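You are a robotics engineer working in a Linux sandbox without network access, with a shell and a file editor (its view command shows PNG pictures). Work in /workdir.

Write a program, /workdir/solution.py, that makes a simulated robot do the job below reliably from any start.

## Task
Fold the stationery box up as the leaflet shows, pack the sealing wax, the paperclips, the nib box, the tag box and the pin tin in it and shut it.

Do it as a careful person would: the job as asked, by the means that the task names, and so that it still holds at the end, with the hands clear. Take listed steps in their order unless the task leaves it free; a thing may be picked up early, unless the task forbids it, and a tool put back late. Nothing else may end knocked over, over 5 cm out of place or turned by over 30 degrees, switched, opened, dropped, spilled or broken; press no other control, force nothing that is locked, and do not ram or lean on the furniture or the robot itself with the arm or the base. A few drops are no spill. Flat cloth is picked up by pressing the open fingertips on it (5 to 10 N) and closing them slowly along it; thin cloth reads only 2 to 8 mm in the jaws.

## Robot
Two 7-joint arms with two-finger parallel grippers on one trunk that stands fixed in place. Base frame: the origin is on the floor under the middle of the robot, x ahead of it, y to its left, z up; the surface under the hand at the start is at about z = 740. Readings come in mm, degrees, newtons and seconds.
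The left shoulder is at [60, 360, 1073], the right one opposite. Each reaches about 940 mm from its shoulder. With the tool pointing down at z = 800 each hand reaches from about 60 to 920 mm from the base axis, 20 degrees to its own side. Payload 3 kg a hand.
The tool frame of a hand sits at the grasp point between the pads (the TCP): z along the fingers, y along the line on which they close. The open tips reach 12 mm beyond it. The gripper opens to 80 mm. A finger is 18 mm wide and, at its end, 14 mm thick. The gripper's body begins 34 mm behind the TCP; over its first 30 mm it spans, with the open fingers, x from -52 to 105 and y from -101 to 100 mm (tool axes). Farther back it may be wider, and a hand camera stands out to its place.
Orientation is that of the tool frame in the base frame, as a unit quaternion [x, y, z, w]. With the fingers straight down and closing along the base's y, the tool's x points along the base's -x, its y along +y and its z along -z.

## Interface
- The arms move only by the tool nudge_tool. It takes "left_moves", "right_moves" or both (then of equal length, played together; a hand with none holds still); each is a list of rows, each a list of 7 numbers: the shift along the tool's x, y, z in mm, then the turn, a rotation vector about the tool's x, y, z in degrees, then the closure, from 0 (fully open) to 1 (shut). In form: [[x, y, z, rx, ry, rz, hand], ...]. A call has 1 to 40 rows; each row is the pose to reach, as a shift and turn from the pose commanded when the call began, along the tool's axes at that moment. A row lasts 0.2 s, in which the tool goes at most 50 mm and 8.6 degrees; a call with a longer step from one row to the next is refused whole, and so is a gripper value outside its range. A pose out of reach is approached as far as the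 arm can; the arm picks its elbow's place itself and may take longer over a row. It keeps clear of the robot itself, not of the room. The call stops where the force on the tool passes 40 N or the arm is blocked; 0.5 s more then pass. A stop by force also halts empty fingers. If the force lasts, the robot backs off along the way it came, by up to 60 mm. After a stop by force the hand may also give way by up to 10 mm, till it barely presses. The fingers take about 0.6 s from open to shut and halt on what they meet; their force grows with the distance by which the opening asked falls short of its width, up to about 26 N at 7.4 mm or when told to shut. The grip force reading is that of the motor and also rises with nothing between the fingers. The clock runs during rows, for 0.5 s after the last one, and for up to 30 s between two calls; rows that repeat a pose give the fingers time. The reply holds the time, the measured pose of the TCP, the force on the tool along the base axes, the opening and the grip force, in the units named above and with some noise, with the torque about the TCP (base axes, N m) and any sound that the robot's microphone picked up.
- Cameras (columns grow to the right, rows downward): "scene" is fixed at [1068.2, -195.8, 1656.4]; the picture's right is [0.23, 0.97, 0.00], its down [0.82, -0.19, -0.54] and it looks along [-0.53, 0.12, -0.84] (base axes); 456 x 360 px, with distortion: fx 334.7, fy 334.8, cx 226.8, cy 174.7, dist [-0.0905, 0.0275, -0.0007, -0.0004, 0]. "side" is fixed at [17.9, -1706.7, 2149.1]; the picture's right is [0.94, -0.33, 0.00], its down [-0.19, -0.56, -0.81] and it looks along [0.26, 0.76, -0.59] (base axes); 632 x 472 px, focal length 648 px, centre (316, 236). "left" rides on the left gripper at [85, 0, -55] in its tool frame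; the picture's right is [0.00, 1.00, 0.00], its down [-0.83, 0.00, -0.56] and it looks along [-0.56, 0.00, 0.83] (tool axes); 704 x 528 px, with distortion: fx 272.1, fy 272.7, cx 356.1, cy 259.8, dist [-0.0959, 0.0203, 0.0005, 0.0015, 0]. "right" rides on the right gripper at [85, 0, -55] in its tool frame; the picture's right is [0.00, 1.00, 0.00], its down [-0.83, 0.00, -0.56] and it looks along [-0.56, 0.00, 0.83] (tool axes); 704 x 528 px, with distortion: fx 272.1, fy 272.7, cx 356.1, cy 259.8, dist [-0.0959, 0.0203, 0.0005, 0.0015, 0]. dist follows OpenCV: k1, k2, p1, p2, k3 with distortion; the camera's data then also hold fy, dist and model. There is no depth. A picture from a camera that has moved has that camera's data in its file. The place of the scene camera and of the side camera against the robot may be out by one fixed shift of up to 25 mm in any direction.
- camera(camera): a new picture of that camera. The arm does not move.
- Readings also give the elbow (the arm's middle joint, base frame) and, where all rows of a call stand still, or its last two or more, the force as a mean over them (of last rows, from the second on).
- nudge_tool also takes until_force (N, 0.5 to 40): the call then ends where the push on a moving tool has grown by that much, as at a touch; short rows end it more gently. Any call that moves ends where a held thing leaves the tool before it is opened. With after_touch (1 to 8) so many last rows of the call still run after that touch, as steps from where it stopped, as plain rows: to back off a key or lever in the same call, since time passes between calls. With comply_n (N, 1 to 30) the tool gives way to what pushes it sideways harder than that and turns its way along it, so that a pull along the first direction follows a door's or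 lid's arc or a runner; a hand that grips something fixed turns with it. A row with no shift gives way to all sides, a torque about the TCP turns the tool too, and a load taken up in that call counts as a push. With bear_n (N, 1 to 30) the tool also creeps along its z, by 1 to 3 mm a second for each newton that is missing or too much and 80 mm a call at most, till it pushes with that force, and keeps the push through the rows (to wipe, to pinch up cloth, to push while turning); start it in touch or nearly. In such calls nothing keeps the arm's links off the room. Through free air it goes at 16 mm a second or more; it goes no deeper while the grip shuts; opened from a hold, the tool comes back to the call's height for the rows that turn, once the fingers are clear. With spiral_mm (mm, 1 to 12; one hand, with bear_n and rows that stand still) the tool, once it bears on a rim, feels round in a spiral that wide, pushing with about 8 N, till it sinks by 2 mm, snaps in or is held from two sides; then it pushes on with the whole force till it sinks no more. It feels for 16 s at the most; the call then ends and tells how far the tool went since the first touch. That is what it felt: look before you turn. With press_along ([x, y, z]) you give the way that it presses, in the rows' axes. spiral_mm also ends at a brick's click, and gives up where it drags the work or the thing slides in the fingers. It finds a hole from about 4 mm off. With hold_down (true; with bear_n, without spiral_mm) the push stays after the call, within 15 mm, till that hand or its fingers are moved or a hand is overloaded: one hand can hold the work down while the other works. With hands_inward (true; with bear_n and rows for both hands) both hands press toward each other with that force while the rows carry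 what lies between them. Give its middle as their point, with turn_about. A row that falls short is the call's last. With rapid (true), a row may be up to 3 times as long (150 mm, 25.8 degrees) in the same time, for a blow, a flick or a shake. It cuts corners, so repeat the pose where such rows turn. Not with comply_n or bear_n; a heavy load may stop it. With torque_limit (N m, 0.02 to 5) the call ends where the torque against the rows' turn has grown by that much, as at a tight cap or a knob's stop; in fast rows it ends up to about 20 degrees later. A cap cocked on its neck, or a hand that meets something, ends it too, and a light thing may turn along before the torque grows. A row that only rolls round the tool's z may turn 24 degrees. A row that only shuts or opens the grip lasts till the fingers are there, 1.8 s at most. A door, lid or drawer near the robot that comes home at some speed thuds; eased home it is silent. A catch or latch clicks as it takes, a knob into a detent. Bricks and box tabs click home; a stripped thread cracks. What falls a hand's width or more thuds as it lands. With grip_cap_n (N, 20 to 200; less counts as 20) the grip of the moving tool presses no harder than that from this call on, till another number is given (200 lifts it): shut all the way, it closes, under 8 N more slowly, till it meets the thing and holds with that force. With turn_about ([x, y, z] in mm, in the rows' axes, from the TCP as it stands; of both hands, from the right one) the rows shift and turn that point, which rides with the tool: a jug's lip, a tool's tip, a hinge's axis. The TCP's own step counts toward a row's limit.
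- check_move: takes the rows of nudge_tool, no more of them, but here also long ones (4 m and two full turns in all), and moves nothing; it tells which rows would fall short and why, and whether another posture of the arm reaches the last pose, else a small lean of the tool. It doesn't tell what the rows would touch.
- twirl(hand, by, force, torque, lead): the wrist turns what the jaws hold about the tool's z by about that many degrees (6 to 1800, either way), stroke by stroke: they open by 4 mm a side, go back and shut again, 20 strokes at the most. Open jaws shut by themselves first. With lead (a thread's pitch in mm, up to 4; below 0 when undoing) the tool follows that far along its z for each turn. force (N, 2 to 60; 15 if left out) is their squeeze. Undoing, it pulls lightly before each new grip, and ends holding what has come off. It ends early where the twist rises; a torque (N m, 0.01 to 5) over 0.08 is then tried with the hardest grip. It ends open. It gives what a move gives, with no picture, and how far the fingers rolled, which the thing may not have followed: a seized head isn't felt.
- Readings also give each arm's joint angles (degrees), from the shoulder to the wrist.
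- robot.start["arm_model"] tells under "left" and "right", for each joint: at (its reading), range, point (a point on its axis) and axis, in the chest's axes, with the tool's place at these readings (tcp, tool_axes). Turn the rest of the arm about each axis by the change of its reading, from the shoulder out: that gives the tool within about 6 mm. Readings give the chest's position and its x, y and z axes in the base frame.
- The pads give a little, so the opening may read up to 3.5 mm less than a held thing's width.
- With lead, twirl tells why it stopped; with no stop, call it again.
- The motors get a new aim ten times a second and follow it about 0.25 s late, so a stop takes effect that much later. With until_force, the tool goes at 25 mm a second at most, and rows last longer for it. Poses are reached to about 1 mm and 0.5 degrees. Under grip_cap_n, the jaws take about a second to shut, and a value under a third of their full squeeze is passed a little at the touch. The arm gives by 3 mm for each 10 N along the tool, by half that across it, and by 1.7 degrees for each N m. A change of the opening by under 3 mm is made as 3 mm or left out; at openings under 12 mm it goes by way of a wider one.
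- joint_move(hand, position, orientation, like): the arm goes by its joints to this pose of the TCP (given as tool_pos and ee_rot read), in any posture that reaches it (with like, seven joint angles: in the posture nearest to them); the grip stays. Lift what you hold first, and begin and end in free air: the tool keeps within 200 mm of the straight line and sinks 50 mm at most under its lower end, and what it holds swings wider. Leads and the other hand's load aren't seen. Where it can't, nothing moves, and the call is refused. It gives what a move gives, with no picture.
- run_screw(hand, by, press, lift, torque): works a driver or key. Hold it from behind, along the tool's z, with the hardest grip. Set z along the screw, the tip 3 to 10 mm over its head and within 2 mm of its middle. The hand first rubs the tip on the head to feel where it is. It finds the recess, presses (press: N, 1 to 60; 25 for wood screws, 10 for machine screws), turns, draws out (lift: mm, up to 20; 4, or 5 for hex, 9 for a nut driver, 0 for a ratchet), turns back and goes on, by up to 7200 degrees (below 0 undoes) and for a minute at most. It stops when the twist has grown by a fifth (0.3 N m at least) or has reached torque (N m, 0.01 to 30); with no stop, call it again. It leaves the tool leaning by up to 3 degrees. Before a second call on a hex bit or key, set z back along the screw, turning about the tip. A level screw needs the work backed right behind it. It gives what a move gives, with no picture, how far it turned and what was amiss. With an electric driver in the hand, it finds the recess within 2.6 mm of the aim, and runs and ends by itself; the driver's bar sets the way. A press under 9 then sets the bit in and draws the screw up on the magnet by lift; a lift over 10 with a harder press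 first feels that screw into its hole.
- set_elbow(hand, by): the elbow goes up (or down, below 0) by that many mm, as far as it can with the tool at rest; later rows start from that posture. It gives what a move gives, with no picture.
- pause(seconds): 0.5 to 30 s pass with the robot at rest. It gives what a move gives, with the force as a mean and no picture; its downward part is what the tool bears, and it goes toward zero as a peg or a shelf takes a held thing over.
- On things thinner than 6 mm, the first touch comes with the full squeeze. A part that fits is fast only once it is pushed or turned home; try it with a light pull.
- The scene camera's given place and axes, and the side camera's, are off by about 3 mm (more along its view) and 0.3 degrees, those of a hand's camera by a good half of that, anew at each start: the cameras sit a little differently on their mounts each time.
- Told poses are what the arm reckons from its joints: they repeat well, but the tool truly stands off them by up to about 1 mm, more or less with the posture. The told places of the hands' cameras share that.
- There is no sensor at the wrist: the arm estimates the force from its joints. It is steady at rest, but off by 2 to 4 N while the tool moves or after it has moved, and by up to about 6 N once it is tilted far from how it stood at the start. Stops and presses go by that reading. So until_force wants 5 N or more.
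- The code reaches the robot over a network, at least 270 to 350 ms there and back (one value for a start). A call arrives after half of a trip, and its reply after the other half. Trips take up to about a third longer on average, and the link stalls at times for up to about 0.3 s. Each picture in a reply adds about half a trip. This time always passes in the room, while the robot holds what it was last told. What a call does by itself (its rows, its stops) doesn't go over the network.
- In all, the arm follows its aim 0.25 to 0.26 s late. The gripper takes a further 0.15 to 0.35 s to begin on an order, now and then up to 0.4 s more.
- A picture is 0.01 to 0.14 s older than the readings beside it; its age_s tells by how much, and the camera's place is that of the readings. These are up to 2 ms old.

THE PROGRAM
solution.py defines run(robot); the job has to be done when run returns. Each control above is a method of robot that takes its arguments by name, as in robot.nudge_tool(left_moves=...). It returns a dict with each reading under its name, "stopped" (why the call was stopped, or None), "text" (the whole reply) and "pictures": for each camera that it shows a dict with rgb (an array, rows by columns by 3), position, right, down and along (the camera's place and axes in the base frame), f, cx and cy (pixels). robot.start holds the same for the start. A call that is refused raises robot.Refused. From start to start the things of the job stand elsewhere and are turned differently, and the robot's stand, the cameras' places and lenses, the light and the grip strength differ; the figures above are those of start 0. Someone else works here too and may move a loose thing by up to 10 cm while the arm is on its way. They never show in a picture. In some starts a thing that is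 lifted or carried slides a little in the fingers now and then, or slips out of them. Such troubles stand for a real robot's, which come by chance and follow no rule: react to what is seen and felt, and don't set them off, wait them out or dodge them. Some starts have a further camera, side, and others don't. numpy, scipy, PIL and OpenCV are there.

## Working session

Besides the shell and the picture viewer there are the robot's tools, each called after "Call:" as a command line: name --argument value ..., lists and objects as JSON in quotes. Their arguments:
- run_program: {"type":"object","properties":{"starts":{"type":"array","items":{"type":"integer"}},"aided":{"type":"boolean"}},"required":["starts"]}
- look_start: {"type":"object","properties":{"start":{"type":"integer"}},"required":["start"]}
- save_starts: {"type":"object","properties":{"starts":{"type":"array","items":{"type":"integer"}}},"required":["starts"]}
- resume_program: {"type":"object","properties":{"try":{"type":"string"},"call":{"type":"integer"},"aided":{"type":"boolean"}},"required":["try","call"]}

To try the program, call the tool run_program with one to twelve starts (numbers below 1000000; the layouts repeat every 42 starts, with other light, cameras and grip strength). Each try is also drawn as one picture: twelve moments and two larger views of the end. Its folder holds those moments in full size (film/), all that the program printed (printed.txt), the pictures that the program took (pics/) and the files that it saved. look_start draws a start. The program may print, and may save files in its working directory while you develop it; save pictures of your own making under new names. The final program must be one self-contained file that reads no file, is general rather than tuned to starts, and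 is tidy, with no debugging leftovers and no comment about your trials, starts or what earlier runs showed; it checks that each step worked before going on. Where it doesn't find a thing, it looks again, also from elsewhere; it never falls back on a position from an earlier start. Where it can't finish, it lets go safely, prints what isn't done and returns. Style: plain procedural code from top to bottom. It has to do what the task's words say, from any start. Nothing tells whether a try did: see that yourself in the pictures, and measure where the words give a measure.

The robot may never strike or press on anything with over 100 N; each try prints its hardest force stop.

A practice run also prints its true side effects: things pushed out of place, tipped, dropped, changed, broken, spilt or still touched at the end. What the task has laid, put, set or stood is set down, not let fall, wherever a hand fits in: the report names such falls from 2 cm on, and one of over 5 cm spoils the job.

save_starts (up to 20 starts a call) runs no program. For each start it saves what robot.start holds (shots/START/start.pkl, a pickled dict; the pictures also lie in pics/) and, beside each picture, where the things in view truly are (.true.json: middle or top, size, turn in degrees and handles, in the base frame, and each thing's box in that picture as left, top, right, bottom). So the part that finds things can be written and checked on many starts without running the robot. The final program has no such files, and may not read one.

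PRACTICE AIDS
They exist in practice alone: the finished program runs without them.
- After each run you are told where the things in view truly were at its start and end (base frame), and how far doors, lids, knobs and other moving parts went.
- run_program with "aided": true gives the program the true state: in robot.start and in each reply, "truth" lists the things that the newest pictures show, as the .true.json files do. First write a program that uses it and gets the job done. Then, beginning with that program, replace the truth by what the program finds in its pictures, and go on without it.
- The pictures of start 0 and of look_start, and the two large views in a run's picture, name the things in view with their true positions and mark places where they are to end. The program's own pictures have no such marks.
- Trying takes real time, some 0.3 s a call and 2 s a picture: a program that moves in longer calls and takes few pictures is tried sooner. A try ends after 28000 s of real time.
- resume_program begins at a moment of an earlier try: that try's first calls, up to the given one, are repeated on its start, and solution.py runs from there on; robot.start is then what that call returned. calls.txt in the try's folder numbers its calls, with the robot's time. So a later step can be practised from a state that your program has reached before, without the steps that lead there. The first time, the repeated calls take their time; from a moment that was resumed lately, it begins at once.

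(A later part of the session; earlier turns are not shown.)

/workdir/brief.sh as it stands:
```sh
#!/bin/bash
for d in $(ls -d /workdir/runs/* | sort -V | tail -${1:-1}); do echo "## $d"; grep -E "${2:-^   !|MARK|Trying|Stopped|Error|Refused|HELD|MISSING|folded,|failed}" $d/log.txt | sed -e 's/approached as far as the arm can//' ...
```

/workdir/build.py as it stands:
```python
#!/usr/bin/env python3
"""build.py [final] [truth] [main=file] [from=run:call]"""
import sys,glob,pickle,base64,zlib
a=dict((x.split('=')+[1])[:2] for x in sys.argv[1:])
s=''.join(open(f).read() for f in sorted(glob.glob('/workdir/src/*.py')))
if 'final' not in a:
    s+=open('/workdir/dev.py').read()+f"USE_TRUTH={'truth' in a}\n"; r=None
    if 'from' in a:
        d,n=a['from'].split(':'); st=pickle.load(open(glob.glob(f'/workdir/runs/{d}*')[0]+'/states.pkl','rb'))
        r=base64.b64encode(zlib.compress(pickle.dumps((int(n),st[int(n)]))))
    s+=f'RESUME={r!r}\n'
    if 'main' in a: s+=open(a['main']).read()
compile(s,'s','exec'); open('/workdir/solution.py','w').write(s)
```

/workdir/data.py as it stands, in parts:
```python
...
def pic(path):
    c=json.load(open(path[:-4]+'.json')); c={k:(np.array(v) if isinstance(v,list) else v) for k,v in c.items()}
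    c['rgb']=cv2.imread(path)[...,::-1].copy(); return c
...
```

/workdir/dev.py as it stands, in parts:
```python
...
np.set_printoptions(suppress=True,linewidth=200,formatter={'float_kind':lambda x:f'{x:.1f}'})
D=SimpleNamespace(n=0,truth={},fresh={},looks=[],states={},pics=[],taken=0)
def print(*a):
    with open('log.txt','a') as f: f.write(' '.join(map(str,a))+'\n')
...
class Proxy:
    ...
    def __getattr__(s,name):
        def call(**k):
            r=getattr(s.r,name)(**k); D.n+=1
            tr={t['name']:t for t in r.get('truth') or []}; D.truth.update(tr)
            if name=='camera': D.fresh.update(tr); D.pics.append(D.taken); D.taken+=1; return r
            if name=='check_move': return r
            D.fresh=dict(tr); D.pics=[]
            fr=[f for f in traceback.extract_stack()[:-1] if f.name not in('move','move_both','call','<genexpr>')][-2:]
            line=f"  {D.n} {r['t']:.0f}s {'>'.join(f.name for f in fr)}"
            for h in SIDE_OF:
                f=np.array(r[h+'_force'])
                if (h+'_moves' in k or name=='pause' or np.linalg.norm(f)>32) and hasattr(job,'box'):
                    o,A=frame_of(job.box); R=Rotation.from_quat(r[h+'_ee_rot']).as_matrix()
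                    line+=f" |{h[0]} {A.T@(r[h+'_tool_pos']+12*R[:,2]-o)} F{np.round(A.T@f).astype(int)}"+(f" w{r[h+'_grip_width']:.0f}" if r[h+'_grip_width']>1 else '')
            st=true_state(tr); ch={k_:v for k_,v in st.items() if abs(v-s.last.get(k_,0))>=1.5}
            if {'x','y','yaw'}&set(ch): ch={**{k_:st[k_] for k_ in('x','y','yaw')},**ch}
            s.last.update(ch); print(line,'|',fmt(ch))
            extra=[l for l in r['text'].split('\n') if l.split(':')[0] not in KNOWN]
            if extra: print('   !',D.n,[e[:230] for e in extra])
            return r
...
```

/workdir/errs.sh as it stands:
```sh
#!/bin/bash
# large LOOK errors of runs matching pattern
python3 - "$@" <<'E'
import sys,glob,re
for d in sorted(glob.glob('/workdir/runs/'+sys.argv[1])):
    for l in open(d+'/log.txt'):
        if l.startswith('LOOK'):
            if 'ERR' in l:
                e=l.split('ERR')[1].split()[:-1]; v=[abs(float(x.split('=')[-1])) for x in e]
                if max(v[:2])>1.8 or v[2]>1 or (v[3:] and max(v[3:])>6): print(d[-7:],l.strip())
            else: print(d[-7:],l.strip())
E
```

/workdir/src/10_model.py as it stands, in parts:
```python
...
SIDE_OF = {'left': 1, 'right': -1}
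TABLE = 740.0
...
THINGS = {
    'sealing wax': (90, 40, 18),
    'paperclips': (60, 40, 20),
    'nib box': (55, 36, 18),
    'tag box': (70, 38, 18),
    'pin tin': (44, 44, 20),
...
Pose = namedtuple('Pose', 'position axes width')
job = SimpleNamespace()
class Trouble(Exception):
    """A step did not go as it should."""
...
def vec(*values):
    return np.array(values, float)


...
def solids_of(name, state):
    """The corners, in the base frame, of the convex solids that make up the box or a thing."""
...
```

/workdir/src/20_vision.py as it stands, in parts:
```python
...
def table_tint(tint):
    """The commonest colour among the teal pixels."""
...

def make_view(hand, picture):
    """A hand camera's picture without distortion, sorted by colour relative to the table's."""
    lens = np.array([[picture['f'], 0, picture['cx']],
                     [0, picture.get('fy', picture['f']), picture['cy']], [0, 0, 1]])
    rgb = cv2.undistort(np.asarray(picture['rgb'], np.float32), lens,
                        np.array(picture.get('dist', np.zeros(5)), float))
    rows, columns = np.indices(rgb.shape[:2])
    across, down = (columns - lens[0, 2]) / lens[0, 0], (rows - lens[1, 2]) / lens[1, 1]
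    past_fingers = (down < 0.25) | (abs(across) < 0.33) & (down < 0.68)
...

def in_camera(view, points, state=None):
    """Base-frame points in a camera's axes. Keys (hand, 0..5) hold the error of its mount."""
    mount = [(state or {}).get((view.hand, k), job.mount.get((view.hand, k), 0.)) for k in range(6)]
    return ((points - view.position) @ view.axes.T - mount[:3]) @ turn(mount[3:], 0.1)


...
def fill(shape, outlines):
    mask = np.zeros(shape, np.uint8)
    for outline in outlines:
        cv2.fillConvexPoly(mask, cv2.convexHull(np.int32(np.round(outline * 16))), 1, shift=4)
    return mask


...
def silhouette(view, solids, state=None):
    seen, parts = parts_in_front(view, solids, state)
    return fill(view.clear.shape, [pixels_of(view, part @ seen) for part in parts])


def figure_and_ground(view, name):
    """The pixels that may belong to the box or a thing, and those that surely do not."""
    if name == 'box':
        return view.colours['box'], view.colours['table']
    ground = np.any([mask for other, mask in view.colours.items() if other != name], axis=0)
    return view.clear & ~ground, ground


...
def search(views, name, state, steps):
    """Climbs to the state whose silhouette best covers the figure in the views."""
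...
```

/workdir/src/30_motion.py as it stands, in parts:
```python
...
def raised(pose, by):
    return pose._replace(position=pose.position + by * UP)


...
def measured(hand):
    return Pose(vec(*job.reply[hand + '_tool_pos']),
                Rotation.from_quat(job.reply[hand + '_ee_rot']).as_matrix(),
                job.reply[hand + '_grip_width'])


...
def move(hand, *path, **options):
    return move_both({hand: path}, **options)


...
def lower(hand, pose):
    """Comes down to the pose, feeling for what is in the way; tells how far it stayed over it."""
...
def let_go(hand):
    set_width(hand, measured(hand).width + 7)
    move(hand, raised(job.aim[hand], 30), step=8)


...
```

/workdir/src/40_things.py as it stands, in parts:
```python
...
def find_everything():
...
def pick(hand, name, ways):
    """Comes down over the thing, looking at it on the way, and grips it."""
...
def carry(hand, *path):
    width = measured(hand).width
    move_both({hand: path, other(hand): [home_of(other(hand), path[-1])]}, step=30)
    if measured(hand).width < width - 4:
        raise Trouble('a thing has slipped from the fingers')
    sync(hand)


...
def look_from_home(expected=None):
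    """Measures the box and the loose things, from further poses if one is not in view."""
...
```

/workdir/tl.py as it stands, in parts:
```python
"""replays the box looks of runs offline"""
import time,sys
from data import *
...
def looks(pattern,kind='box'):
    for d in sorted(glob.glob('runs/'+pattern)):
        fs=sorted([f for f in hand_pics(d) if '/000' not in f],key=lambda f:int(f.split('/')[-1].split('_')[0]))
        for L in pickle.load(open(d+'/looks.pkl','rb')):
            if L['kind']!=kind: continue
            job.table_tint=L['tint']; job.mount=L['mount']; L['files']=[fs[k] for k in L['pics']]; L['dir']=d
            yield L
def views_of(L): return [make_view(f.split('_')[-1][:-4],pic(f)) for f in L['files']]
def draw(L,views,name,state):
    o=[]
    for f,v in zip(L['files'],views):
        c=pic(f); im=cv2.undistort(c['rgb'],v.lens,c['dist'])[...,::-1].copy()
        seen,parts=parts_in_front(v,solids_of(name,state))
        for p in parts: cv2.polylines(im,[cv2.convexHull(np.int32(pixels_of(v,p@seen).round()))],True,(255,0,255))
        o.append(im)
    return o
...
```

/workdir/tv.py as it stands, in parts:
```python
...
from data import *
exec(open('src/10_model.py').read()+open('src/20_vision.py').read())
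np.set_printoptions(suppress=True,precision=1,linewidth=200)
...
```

```bash
cd /workdir && python3 - <<'E'
import re
p='src/20_vision.py'; s=open(p).read()
old=s[s.index('def make_view'):s.index('def in_camera')]
new='''def hand_solids(pose):
    """The two fingers and the palm, a little enlarged, as they stand before the hand's camera."""
    finger = ((10.5, -1, 13.5), (10.5, 16, 13.5), (12, 28, -17), (12, 28, -40), (12, -1, -40))
    solids = [[(front * x, side * (pose.width / 2 + y), z) for x, y, z in finger for front in (-1, 1)]
              for side in (-1, 1)]
    solids.append([(x, y, z) for x in (-20, 22) for y in (-105, 105) for z in (-34, -60)])
    return [pose.position + np.array(solid) @ pose.axes.T for solid in solids]


def make_view(hand, picture, pose):
    """A hand camera's picture without distortion, sorted by colour relative to the table's."""
    lens = np.array([[picture['f'], 0, picture['cx']],
                     [0, picture.get('fy', picture['f']), picture['cy']], [0, 0, 1]])
    rgb = cv2.undistort(np.asarray(picture['rgb'], np.float32), lens,
                        np.array(picture.get('dist', np.zeros(5)), float))
    view = SimpleNamespace(hand=hand, lens=lens, shape=rgb.shape[:2], position=vec(*picture['position']),
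                           axes=np.array([picture[key] for key in ('right', 'down', 'along')], float))
    view.clear = silhouette(view, hand_solids(pose)) == 0

    logs = np.log(cv2.GaussianBlur(rgb, (0, 0), 1) + 4)
    tint = logs[..., [0, 2]] - logs[..., [1]]
    if hand not in job.table_tint:
        job.table_tint[hand] = table_tint(tint[view.clear])
    red, blue = np.moveaxis(tint - job.table_tint[hand], -1, 0)
    colours = {
        'table': np.hypot(red, blue) < 0.15,
        'box': (abs(red - 0.68) < 0.23) & (abs(blue + 0.53 * red) < 0.13),
        'sealing wax': (red > 0.85) & (abs(blue + 0.06) < 0.15),
        'paperclips': (red < 0.25) & (blue < -0.17),
        'nib box': (abs(red - 0.55) < 0.3) & (blue < -0.7),
        'tag box': (red < 0.25) & (blue > 0.3),
        'pin tin': (red > 0.45) & (blue > 0.25),
    }
    view.colours = {name: mask & view.clear for name, mask in colours.items()}
    balanced = (rgb + 4) / np.exp(np.insert(job.table_tint[hand], 1, 0))
    view.contrast = cv2.GaussianBlur(balanced, (0, 0), 0.7).std(axis=2)
    return view


def take_view(hand):
    return make_view(hand, job.robot.camera(camera=hand)['pictures'][hand], measured(hand))


'''
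s=s.replace(old,new).replace('fill(view.clear.shape,','fill(view.shape,')
open(p,'w').write(s)
p='tl.py'; s=open(p).read()
s=s.replace('''def views_of(L): return [make_view(f.split('_')[-1][:-4],pic(f)) for f in L['files']]''','''def width_at(d,n,hand):
    w=80
    for l in open(d+'/log.txt'):
        m=re.match(r'  (\\d+) \\d+s',l)
        if m and int(m[1])>n: break
        m=m and re.search(r'\\|'+hand[0]+r' \\[[^]]*\\] F\\[[^]]*\\]( w(\\d+))?',l)
        if m: w=float(m[2] or 0)
    return w
MOUNT=np.array([[0,1,0],[-.829,0,-.559],[-.559,0,.829]])
def pose_of(c,w):
    A=np.array([c[k] for k in('right','down','along')]).T@MOUNT; return Pose(c['position']-A@[84,-.8,-55],A,w)
def view_of(L,f):
    h=f.split('_')[-1][:-4]; c=pic(f); v=make_view(h,c,pose_of(c,width_at(L['dir'],L['n'],h))); v.pose=pose_of(c,width_at(L['dir'],L['n'],h)); return v
def views_of(L): return [view_of(L,f) for f in L['files']]
def mosaic(ims,name='pics/m11.png',n=2,scale=1):
    ims=[cv2.resize(i,None,fx=scale,fy=scale,interpolation=cv2.INTER_AREA) for i in ims]; ims+=[0*ims[0]]*(-len(ims)%n); cv2.imwrite(name,np.vstack([np.hstack(ims[i:i+n]) for i in range(0,len(ims),n)]))''').replace('import time,sys','import time,sys,re')
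s=s.replace("        o.append(im)","        cv2.drawContours(im,cv2.findContours(np.uint8(~v.clear),1,1)[0],-1,(0,255,255))\n        o.append(im)")
open(p,'w').write(s)
E
cat > th.py <<'E'
from tl import *
ims=[]
for L in list(looks('077_start38','held'))+list(looks('077_start1','held'))[-1:]:
    name=L['name']; P=Pose(*L['pose']); vs=views_of(L); k=int(np.argmin([np.linalg.norm(v.position-P.position) for v in vs])); L['files']=[L['files'][k]]
    t=L['truth'][name]; st=dict(x=t['centre'][0],y=t['centre'][1],z=t['centre'][2]-TABLE-THINGS[name][2]/2,yaw=t['yaw']); print(t)
    ims+=draw(L,[vs[k]],name,st)
mosaic(ims)
E
python3 th.py
```

```text
{'name': 'tag box', 'centre': [590.0, 41.0, 813.0], 'size': [70.0, 38.0, 18.0], 'yaw': -92.0, 'tilt': 0, 'foot_top_z': [804.0, 822.0]}
{'name': 'pin tin', 'centre': [591.0, 106.0, 813.0], 'size': [44.0, 44.0, 20.0], 'yaw': -102.0, 'tilt': 0, 'foot_top_z': [803.0, 823.0]}
{'name': 'sealing wax', 'centre': [511.0, 67.0, 814.0], 'size': [90.0, 40.0, 18.0], 'yaw': -2.0, 'tilt': 0, 'foot_top_z': [804.0, 823.0]}
{'name': 'nib box', 'centre': [504.0, 25.0, 812.0], 'size': [55.0, 36.0, 18.0], 'yaw': 177.0, 'tilt': 0, 'foot_top_z': [803.0, 821.0]}
{'name': 'paperclips', 'centre': [509.0, 114.0, 814.0], 'size': [60.0, 40.0, 20.0], 'yaw': -3.0, 'tilt': 0, 'foot_top_z': [804.0, 824.0]}
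{'name': 'paperclips', 'centre': [584.0, 107.0, 813.0], 'size': [60.0, 40.0, 20.0], 'yaw': 179.0, 'tilt': 3, 'foot_top_z': [802.0, 824.0]}
```

View /workdir/pics/m11.png

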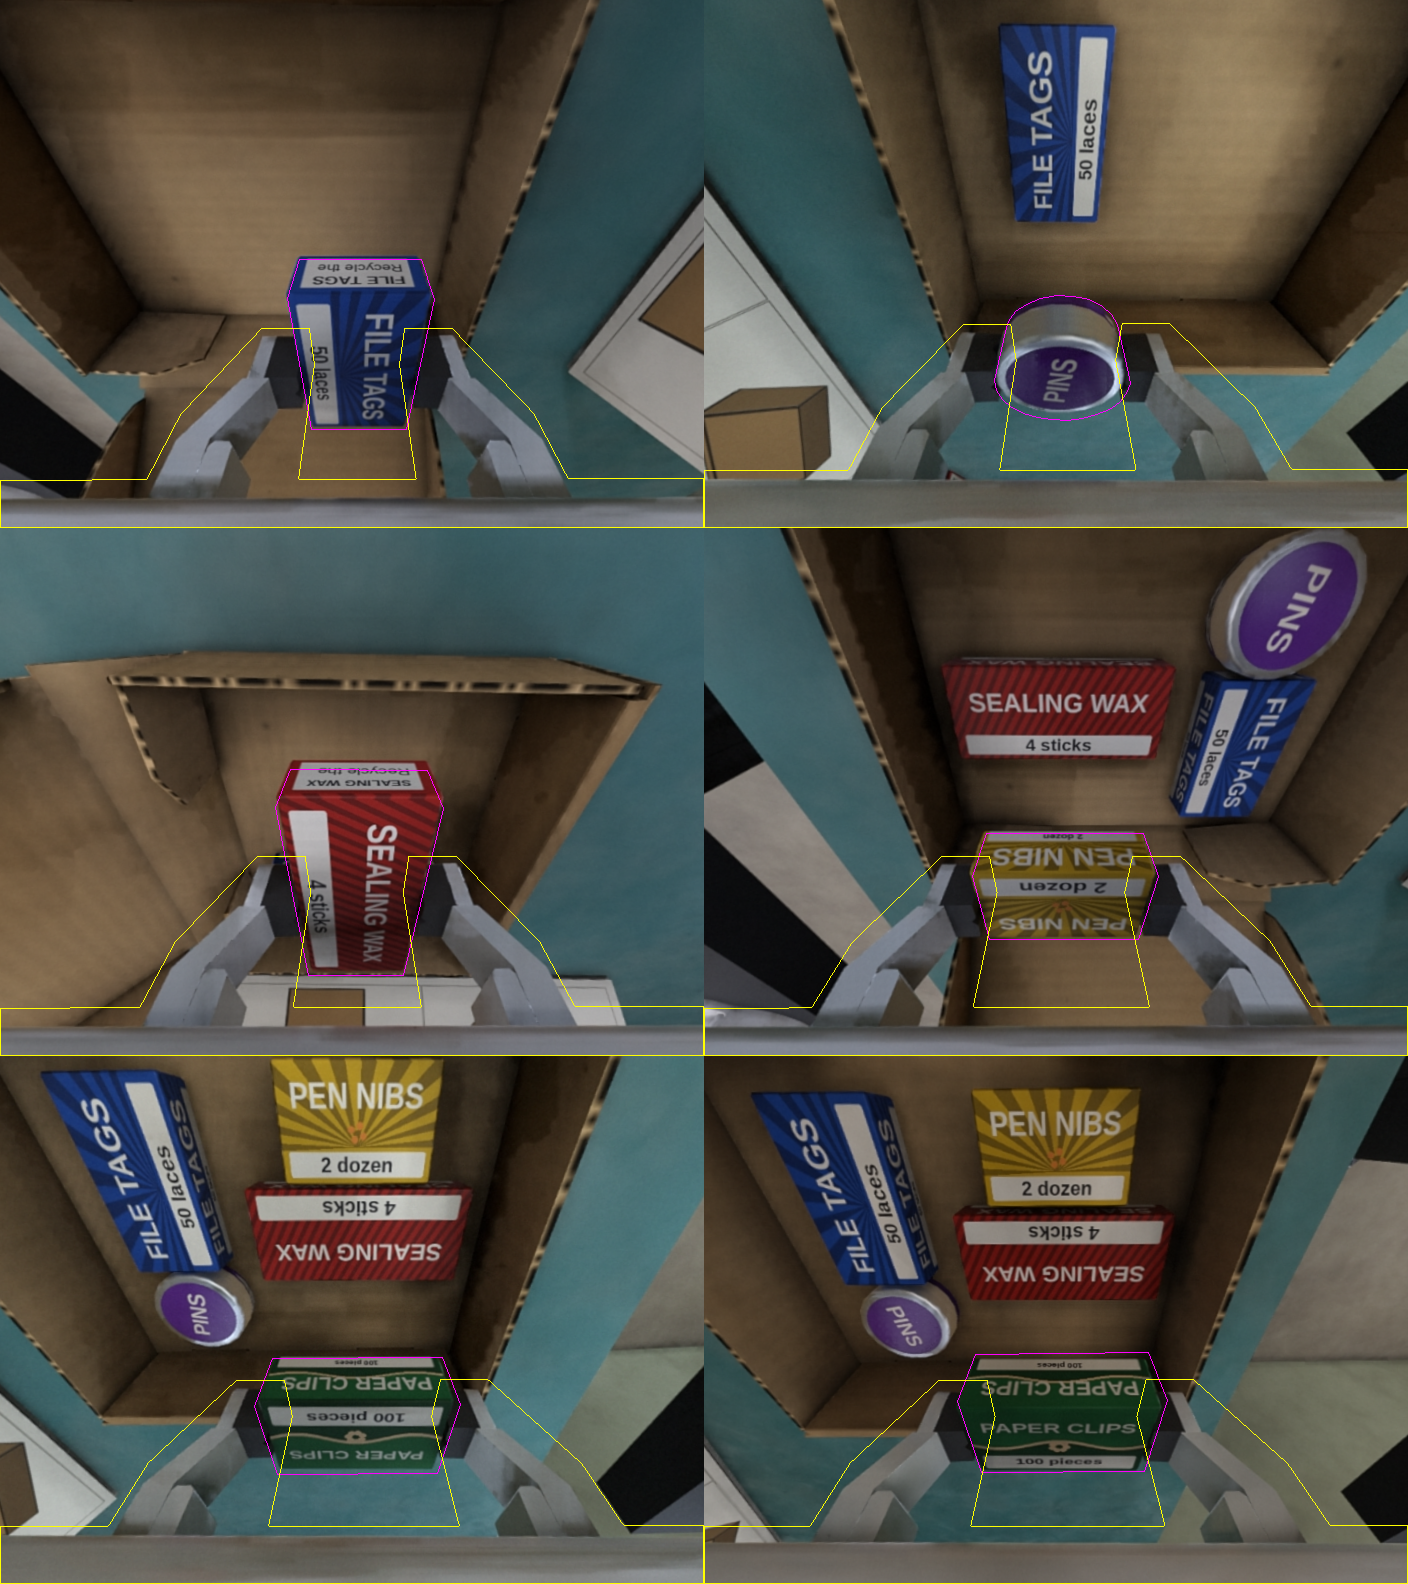

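```bash
cd /workdir && cat >> tl.py <<'E'
PAINT={'table':(120,120,0),'box':(60,130,190),'sealing wax':(0,0,255),'paperclips':(0,255,0),'nib box':(0,255,255),'tag box':(255,0,0),'pin tin':(255,0,255)}
def painted(v):
    im=np.full(v.shape+(3,),255,np.uint8); im[~v.clear]=90
    for n,m in v.colours.items(): im[m]=PAINT[n]
    return im
E
cat > th.py <<'E'
from tl import *
ims=[]
Ls=list(looks('077_start38','held'))+list(looks('077_start1','held'))[:5]+list(looks('077_start0','held'))[:5]+list(looks('077_start22','held'))[1:2]
for L in Ls:
    job.table_tint=L['tint']; job.mount=L['mount']
    name=L['name']; P=Pose(*L['pose']); vs=views_of(L); k=int(np.argmin([np.linalg.norm(v.position-P.position) for v in vs])); L['files']=[L['files'][k]]
    ims+=[painted(vs[k])]
mosaic(ims,n=4,scale=.5)
E
python3 th.py
```

```text
(no output)
```

View /workdir/pics/m11.png

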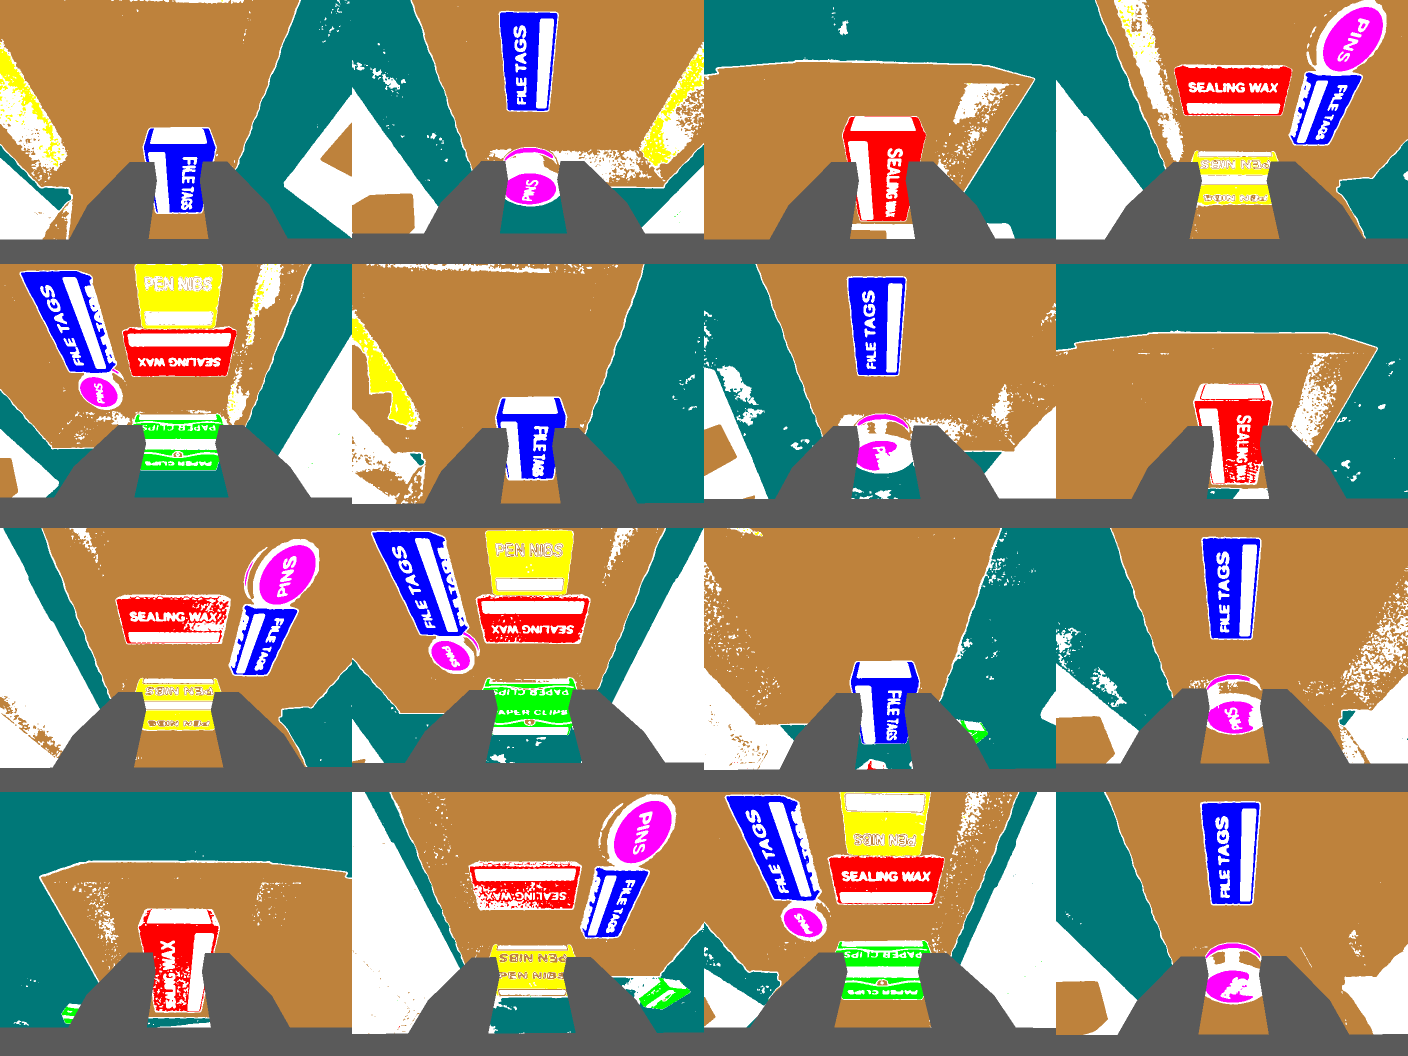

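```bash
cd /workdir && cat > th.py <<'E'
from tl import *
H={n:np.zeros((300,300)) for n in [*THINGS,'box']}
def tstate(t,name): return dict(x=t['centre'][0],y=t['centre'][1],z=t['centre'][2]-TABLE-THINGS[name][2]/2,yaw=t['yaw'])
for L in looks('077*','held'):
    for f,v in zip(L['files'],views_of(L)):
        c=pic(f); rgb=cv2.undistort(np.float32(c['rgb']),v.lens,c['dist']); lg=np.log(cv2.GaussianBlur(rgb,(0,0),1)+4); tint=lg[...,[0,2]]-lg[...,[1]]-job.table_tint[v.hand]
        if np.linalg.norm(v.position-L['pose'][0])>120: continue
        allm=np.zeros(v.shape,bool)
        def add(n,m): H[n]+=np.histogram2d(tint[m][:,1],tint[m][:,0],300,[[-2,1],[-.7,2.3]])[0]
        for n in THINGS:
            if n in L['truth']:
                m=silhouette(v,solids_of(n,tstate(L['truth'][n],n)))>0; allm|=ndimage.binary_dilation(m,iterations=8)
                if np.linalg.norm(np.array(L['truth'][n]['centre'])-L['pose'][0])<130: add(n,ndimage.binary_erosion(m,iterations=4)&v.clear)
        if L['name'] in('tag box','pin tin') and L['n']<360: add('box',ndimage.binary_erosion(silhouette(v,solids_of('box',L['box']))>0,iterations=8)&v.clear&~allm)
ims=[]
for n,h in H.items():
    im=cv2.applyColorMap(np.uint8(np.clip(np.log1p(h)*32,0,255)),cv2.COLORMAP_JET); im=cv2.resize(im,None,fx=1.5,fy=1.5)
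    for r in np.arange(-.5,2.3,.5): x=int((r+.7)*150); cv2.line(im,(x,0),(x,450),(200,200,200)); cv2.putText(im,f'{r}',(x,445),0,.35,(255,255,255))
    for b in np.arange(-1.5,1,.5): y=int((b+2)*150); cv2.line(im,(0,y),(450,y),(200,200,200)); cv2.putText(im,f'{b}',(0,y),0,.35,(255,255,255))
    cv2.putText(im,n,(200,20),0,.6,(255,255,255)); ims.append(im)
mosaic(ims,n=3)
E
python3 th.py
```

```text
(no output)
```

View /workdir/pics/m11.png

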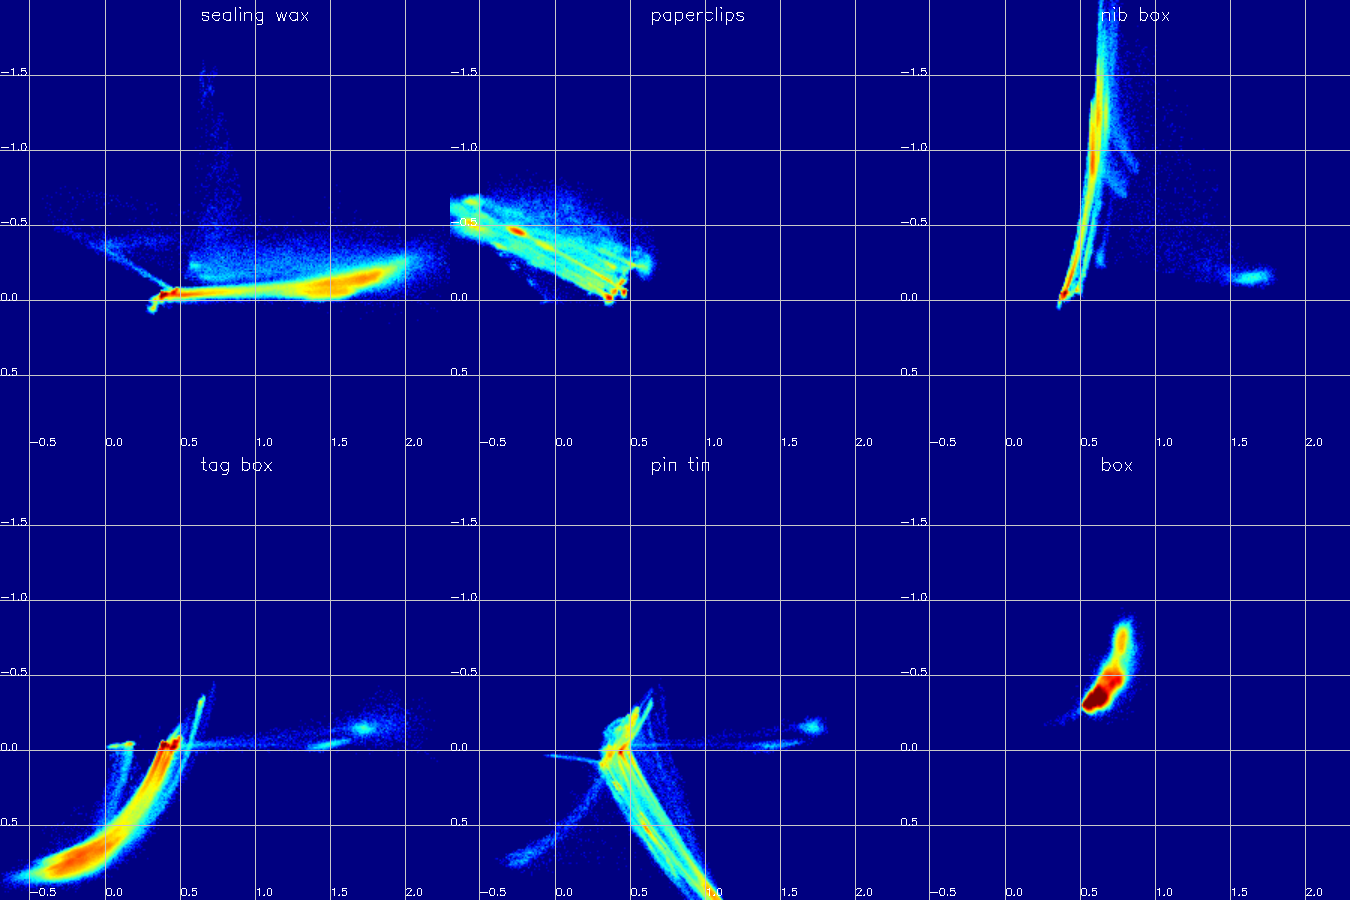

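```bash
cd /workdir && python3 - <<'E'
p='src/20_vision.py'; s=open(p).read()
s=s.replace("""'box': (abs(red - 0.68) < 0.23) & (abs(blue + 0.53 * red) < 0.13),""","""'box': (abs(red - 0.68) < 0.23) & (blue + 0.53 * red < 0.13) & (blue + 2 * red > 0.62),""")
s=s.replace("""(red > 0.85) & (abs(blue + 0.06) < 0.15)""","""(red > 0.85) & (abs(blue + 0.07 * red) < 0.14)""")
s=s.replace("""(abs(red - 0.55) < 0.3) & (blue < -0.7)""","""(red > 0.3) & (blue < -0.6) & (blue + 2 * red < 0.55)""")
open(p,'w').write(s)
E
cat >> tl.py <<'E'
def tstate(t,name): return dict(x=t['centre'][0],y=t['centre'][1],z=t['centre'][2]-TABLE-THINGS[name][2]/2,yaw=t['yaw'])
np.set_printoptions(suppress=True,linewidth=200,formatter={'float_kind':lambda x:f'{x:.1f}'})
E
cat > th.py <<'E'
from tl import *
import tl
NEU=[1]
def ev(views,name):
    if name=='box': return [np.subtract(*figure_and_ground(v,name),dtype=np.float32) for v in views]
    o=[]
    for v in views:
        f,g=figure_and_ground(v,name); o.append(np.float32(NEU[0]*f+(1-NEU[0])*v.colours[name]-g))
    return o
tl.evidence_of=ev
for L in looks('077*','held'):
    if L['dir'].endswith('22') and L['n']>400: continue
    name=L['name']; P=Pose(*L['pose']); vs=views_of(L); v=min(vs,key=lambda v:np.linalg.norm(v.position-P.position))
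    T=tstate(L['truth'][name],name); x,y,z=P.position-vec(0,0,TABLE+16.5); g=dict(x=x,y=y,z=z,yaw=np.degrees(np.arctan2(*P.axes[1::-1,0]))+L['args'][0])
    e=lambda s:P.axes.T@vec(*[s[k]-T[k] for k in 'xyz'])
    o=[e(g)]
    for NEU[0] in (0,.3):
        s,_=search([v],name,g,dict(x=2,y=2,z=2)); o.append(e(s))
    print(L['dir'][-2:],name[:4],*o)
E
python3 th.py
```

```text
t0 tag  [-1.3 0.1 0.2] [-2.3 0.5 2.2] [-2.3 0.5 2.2]
t0 pin  [-1.9 -0.3 -0.3] [-3.9 -0.4 3.2] [-3.4 -0.3 2.7]
t0 seal [-0.8 0.2 0.5] [-2.8 1.1 2.5] [-1.8 1.1 2.0]
t0 nib  [-0.4 0.3 -1.1] [-0.9 0.3 -0.1] [-0.9 0.8 -0.1]
t0 pape [-0.6 0.2 -0.5] [-1.6 1.1 0.5] [-1.1 1.2 0.0]
t0 pape [2.6 0.4 0.3] [-3.0 1.2 1.8] [-1.9 1.2 1.3]
t0 pape [1.2 -0.3 0.3] [-3.3 0.4 0.8] [-2.3 0.5 0.3]
t0 tag  [3.9 -0.1 -0.0] [-2.1 0.1 2.0] [-1.6 0.1 2.0]
t0 tag  [1.0 -0.4 0.1] [-2.0 0.4 2.1] [-2.0 0.4 2.1]
t0 tag  [4.7 -0.0 -0.1] [-2.3 0.1 1.9] [-2.3 0.1 1.9]
t1 tag  [-0.7 -0.4 0.6] [-1.7 -0.4 1.6] [-0.7 -0.4 0.6]
t1 pin  [-1.2 0.4 0.3] [-2.7 -1.0 1.8] [-2.7 -1.0 1.8]
t1 seal [0.1 1.1 0.2] [-2.4 -0.8 2.2] [-1.9 -0.9 1.7]
t1 nib  [-0.9 -0.2 -1.9] [-1.4 -0.2 1.1] [-1.4 -0.2 1.1]
t1 pape [-1.0 -0.2 0.0] [-5.5 -1.1 3.5] [-4.5 -1.1 3.0]
t1 pape [-1.3 -0.2 -0.2] [-5.3 -1.6 2.8] [-4.8 -1.1 2.8]
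t1 pape [-1.7 0.0 -0.2] [-7.2 1.7 4.8] [-7.2 0.2 4.8]
22 tag  [-0.2 0.3 -0.5] [-2.6 1.0 2.5] [-2.1 0.9 2.5]
22 pin  [-1.6 -0.1 -0.7] [-3.6 0.6 1.3] [-3.5 1.1 1.3]
22 tag  [4.6 -0.3 -0.7] [-2.9 0.7 2.8] [-0.9 0.6 1.8]
22 tag  [4.1 0.1 -1.1] [-3.3 1.4 2.9] [-2.9 1.4 2.9]
38 tag  [-2.2 -0.9 -0.4] [-2.7 -0.4 2.1] [-0.7 0.0 0.1]
38 pin  [-0.7 0.1 0.4] [-2.7 -0.8 3.4] [-2.7 -0.8 3.4]
38 seal [0.6 -0.4 1.1] [-0.9 0.6 2.1] [-0.9 0.6 2.1]
38 nib  [-0.1 -1.0 0.1] [-1.6 -0.9 0.6] [-1.6 -0.9 0.6]
38 pape [1.0 0.6 -0.1] [-2.5 -0.2 2.4] [-2.5 -0.2 2.4]
```

```bash
cd /workdir
python3 - <<'E'
p='dev.py'; s=open(p).read()
s=s.replace("""            extra=[l for l""","""            for n in THINGS:
                if n not in tr: continue
                c=np.array(tr[n]['centre']); h=min(SIDE_OF,key=lambda h:np.linalg.norm(c-r[h+'_tool_pos'])); R=Rotation.from_quat(r[h+'_ee_rot']).as_matrix()
                held=np.linalg.norm(c-r[h+'_tool_pos'])<40 and r[h+'_grip_force']>8 and r[h+'_grip_width']>10
                now=np.array([*(R.T@(c-r[h+'_tool_pos']) if held else c-[0,0,TABLE]),tr[n]['tilt']]); was=D.thing.get(n)
                if was and was[0]==held and abs(now-was[1]).max()<2.5: continue
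                if was: print('   ~' if was[0]==held else '   =',D.n,n,'held' if held else 'free',now,*(['was',was[1]] if was[0]==held else []))
                D.thing[n]=held,now
            extra=[l for l""").replace("D=SimpleNamespace(n=0,","D=SimpleNamespace(thing={},n=0,")
open(p,'w').write(s)
E
cat > m_slip.py <<'E'
def main():
    find_everything()
    look_from_home()
    for name,way in (('tag box',0),('pin tin',0),('sealing wax',0),('nib box',90),('paperclips',90)):
        for _ in range(3):
            try:
                hand='left' if job.things[name]['y']>0 else 'right'
                pick(hand,name,(way,))
                s=job.aim[hand]
                far=s._replace(position=vec(600,SIDE_OF[hand]*100,TABLE+100))
                move(hand,raised(s,30),step=30); move(hand,raised(s,85),step=30)
                carry(hand,far); carry(hand,raised(s,85),raised(s,15))
                if measured(hand).width<10: raise Trouble('gone')
                lower(hand,s); let_go(hand); look_from_home(); break
            except Trouble as e:
                print('Trying again',e); look_from_home()
E
./build.py main=m_slip.py; sed -i 's/\^   !|MARK/^   [!~]|MARK/' brief.sh
```

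```text
(no output)
```

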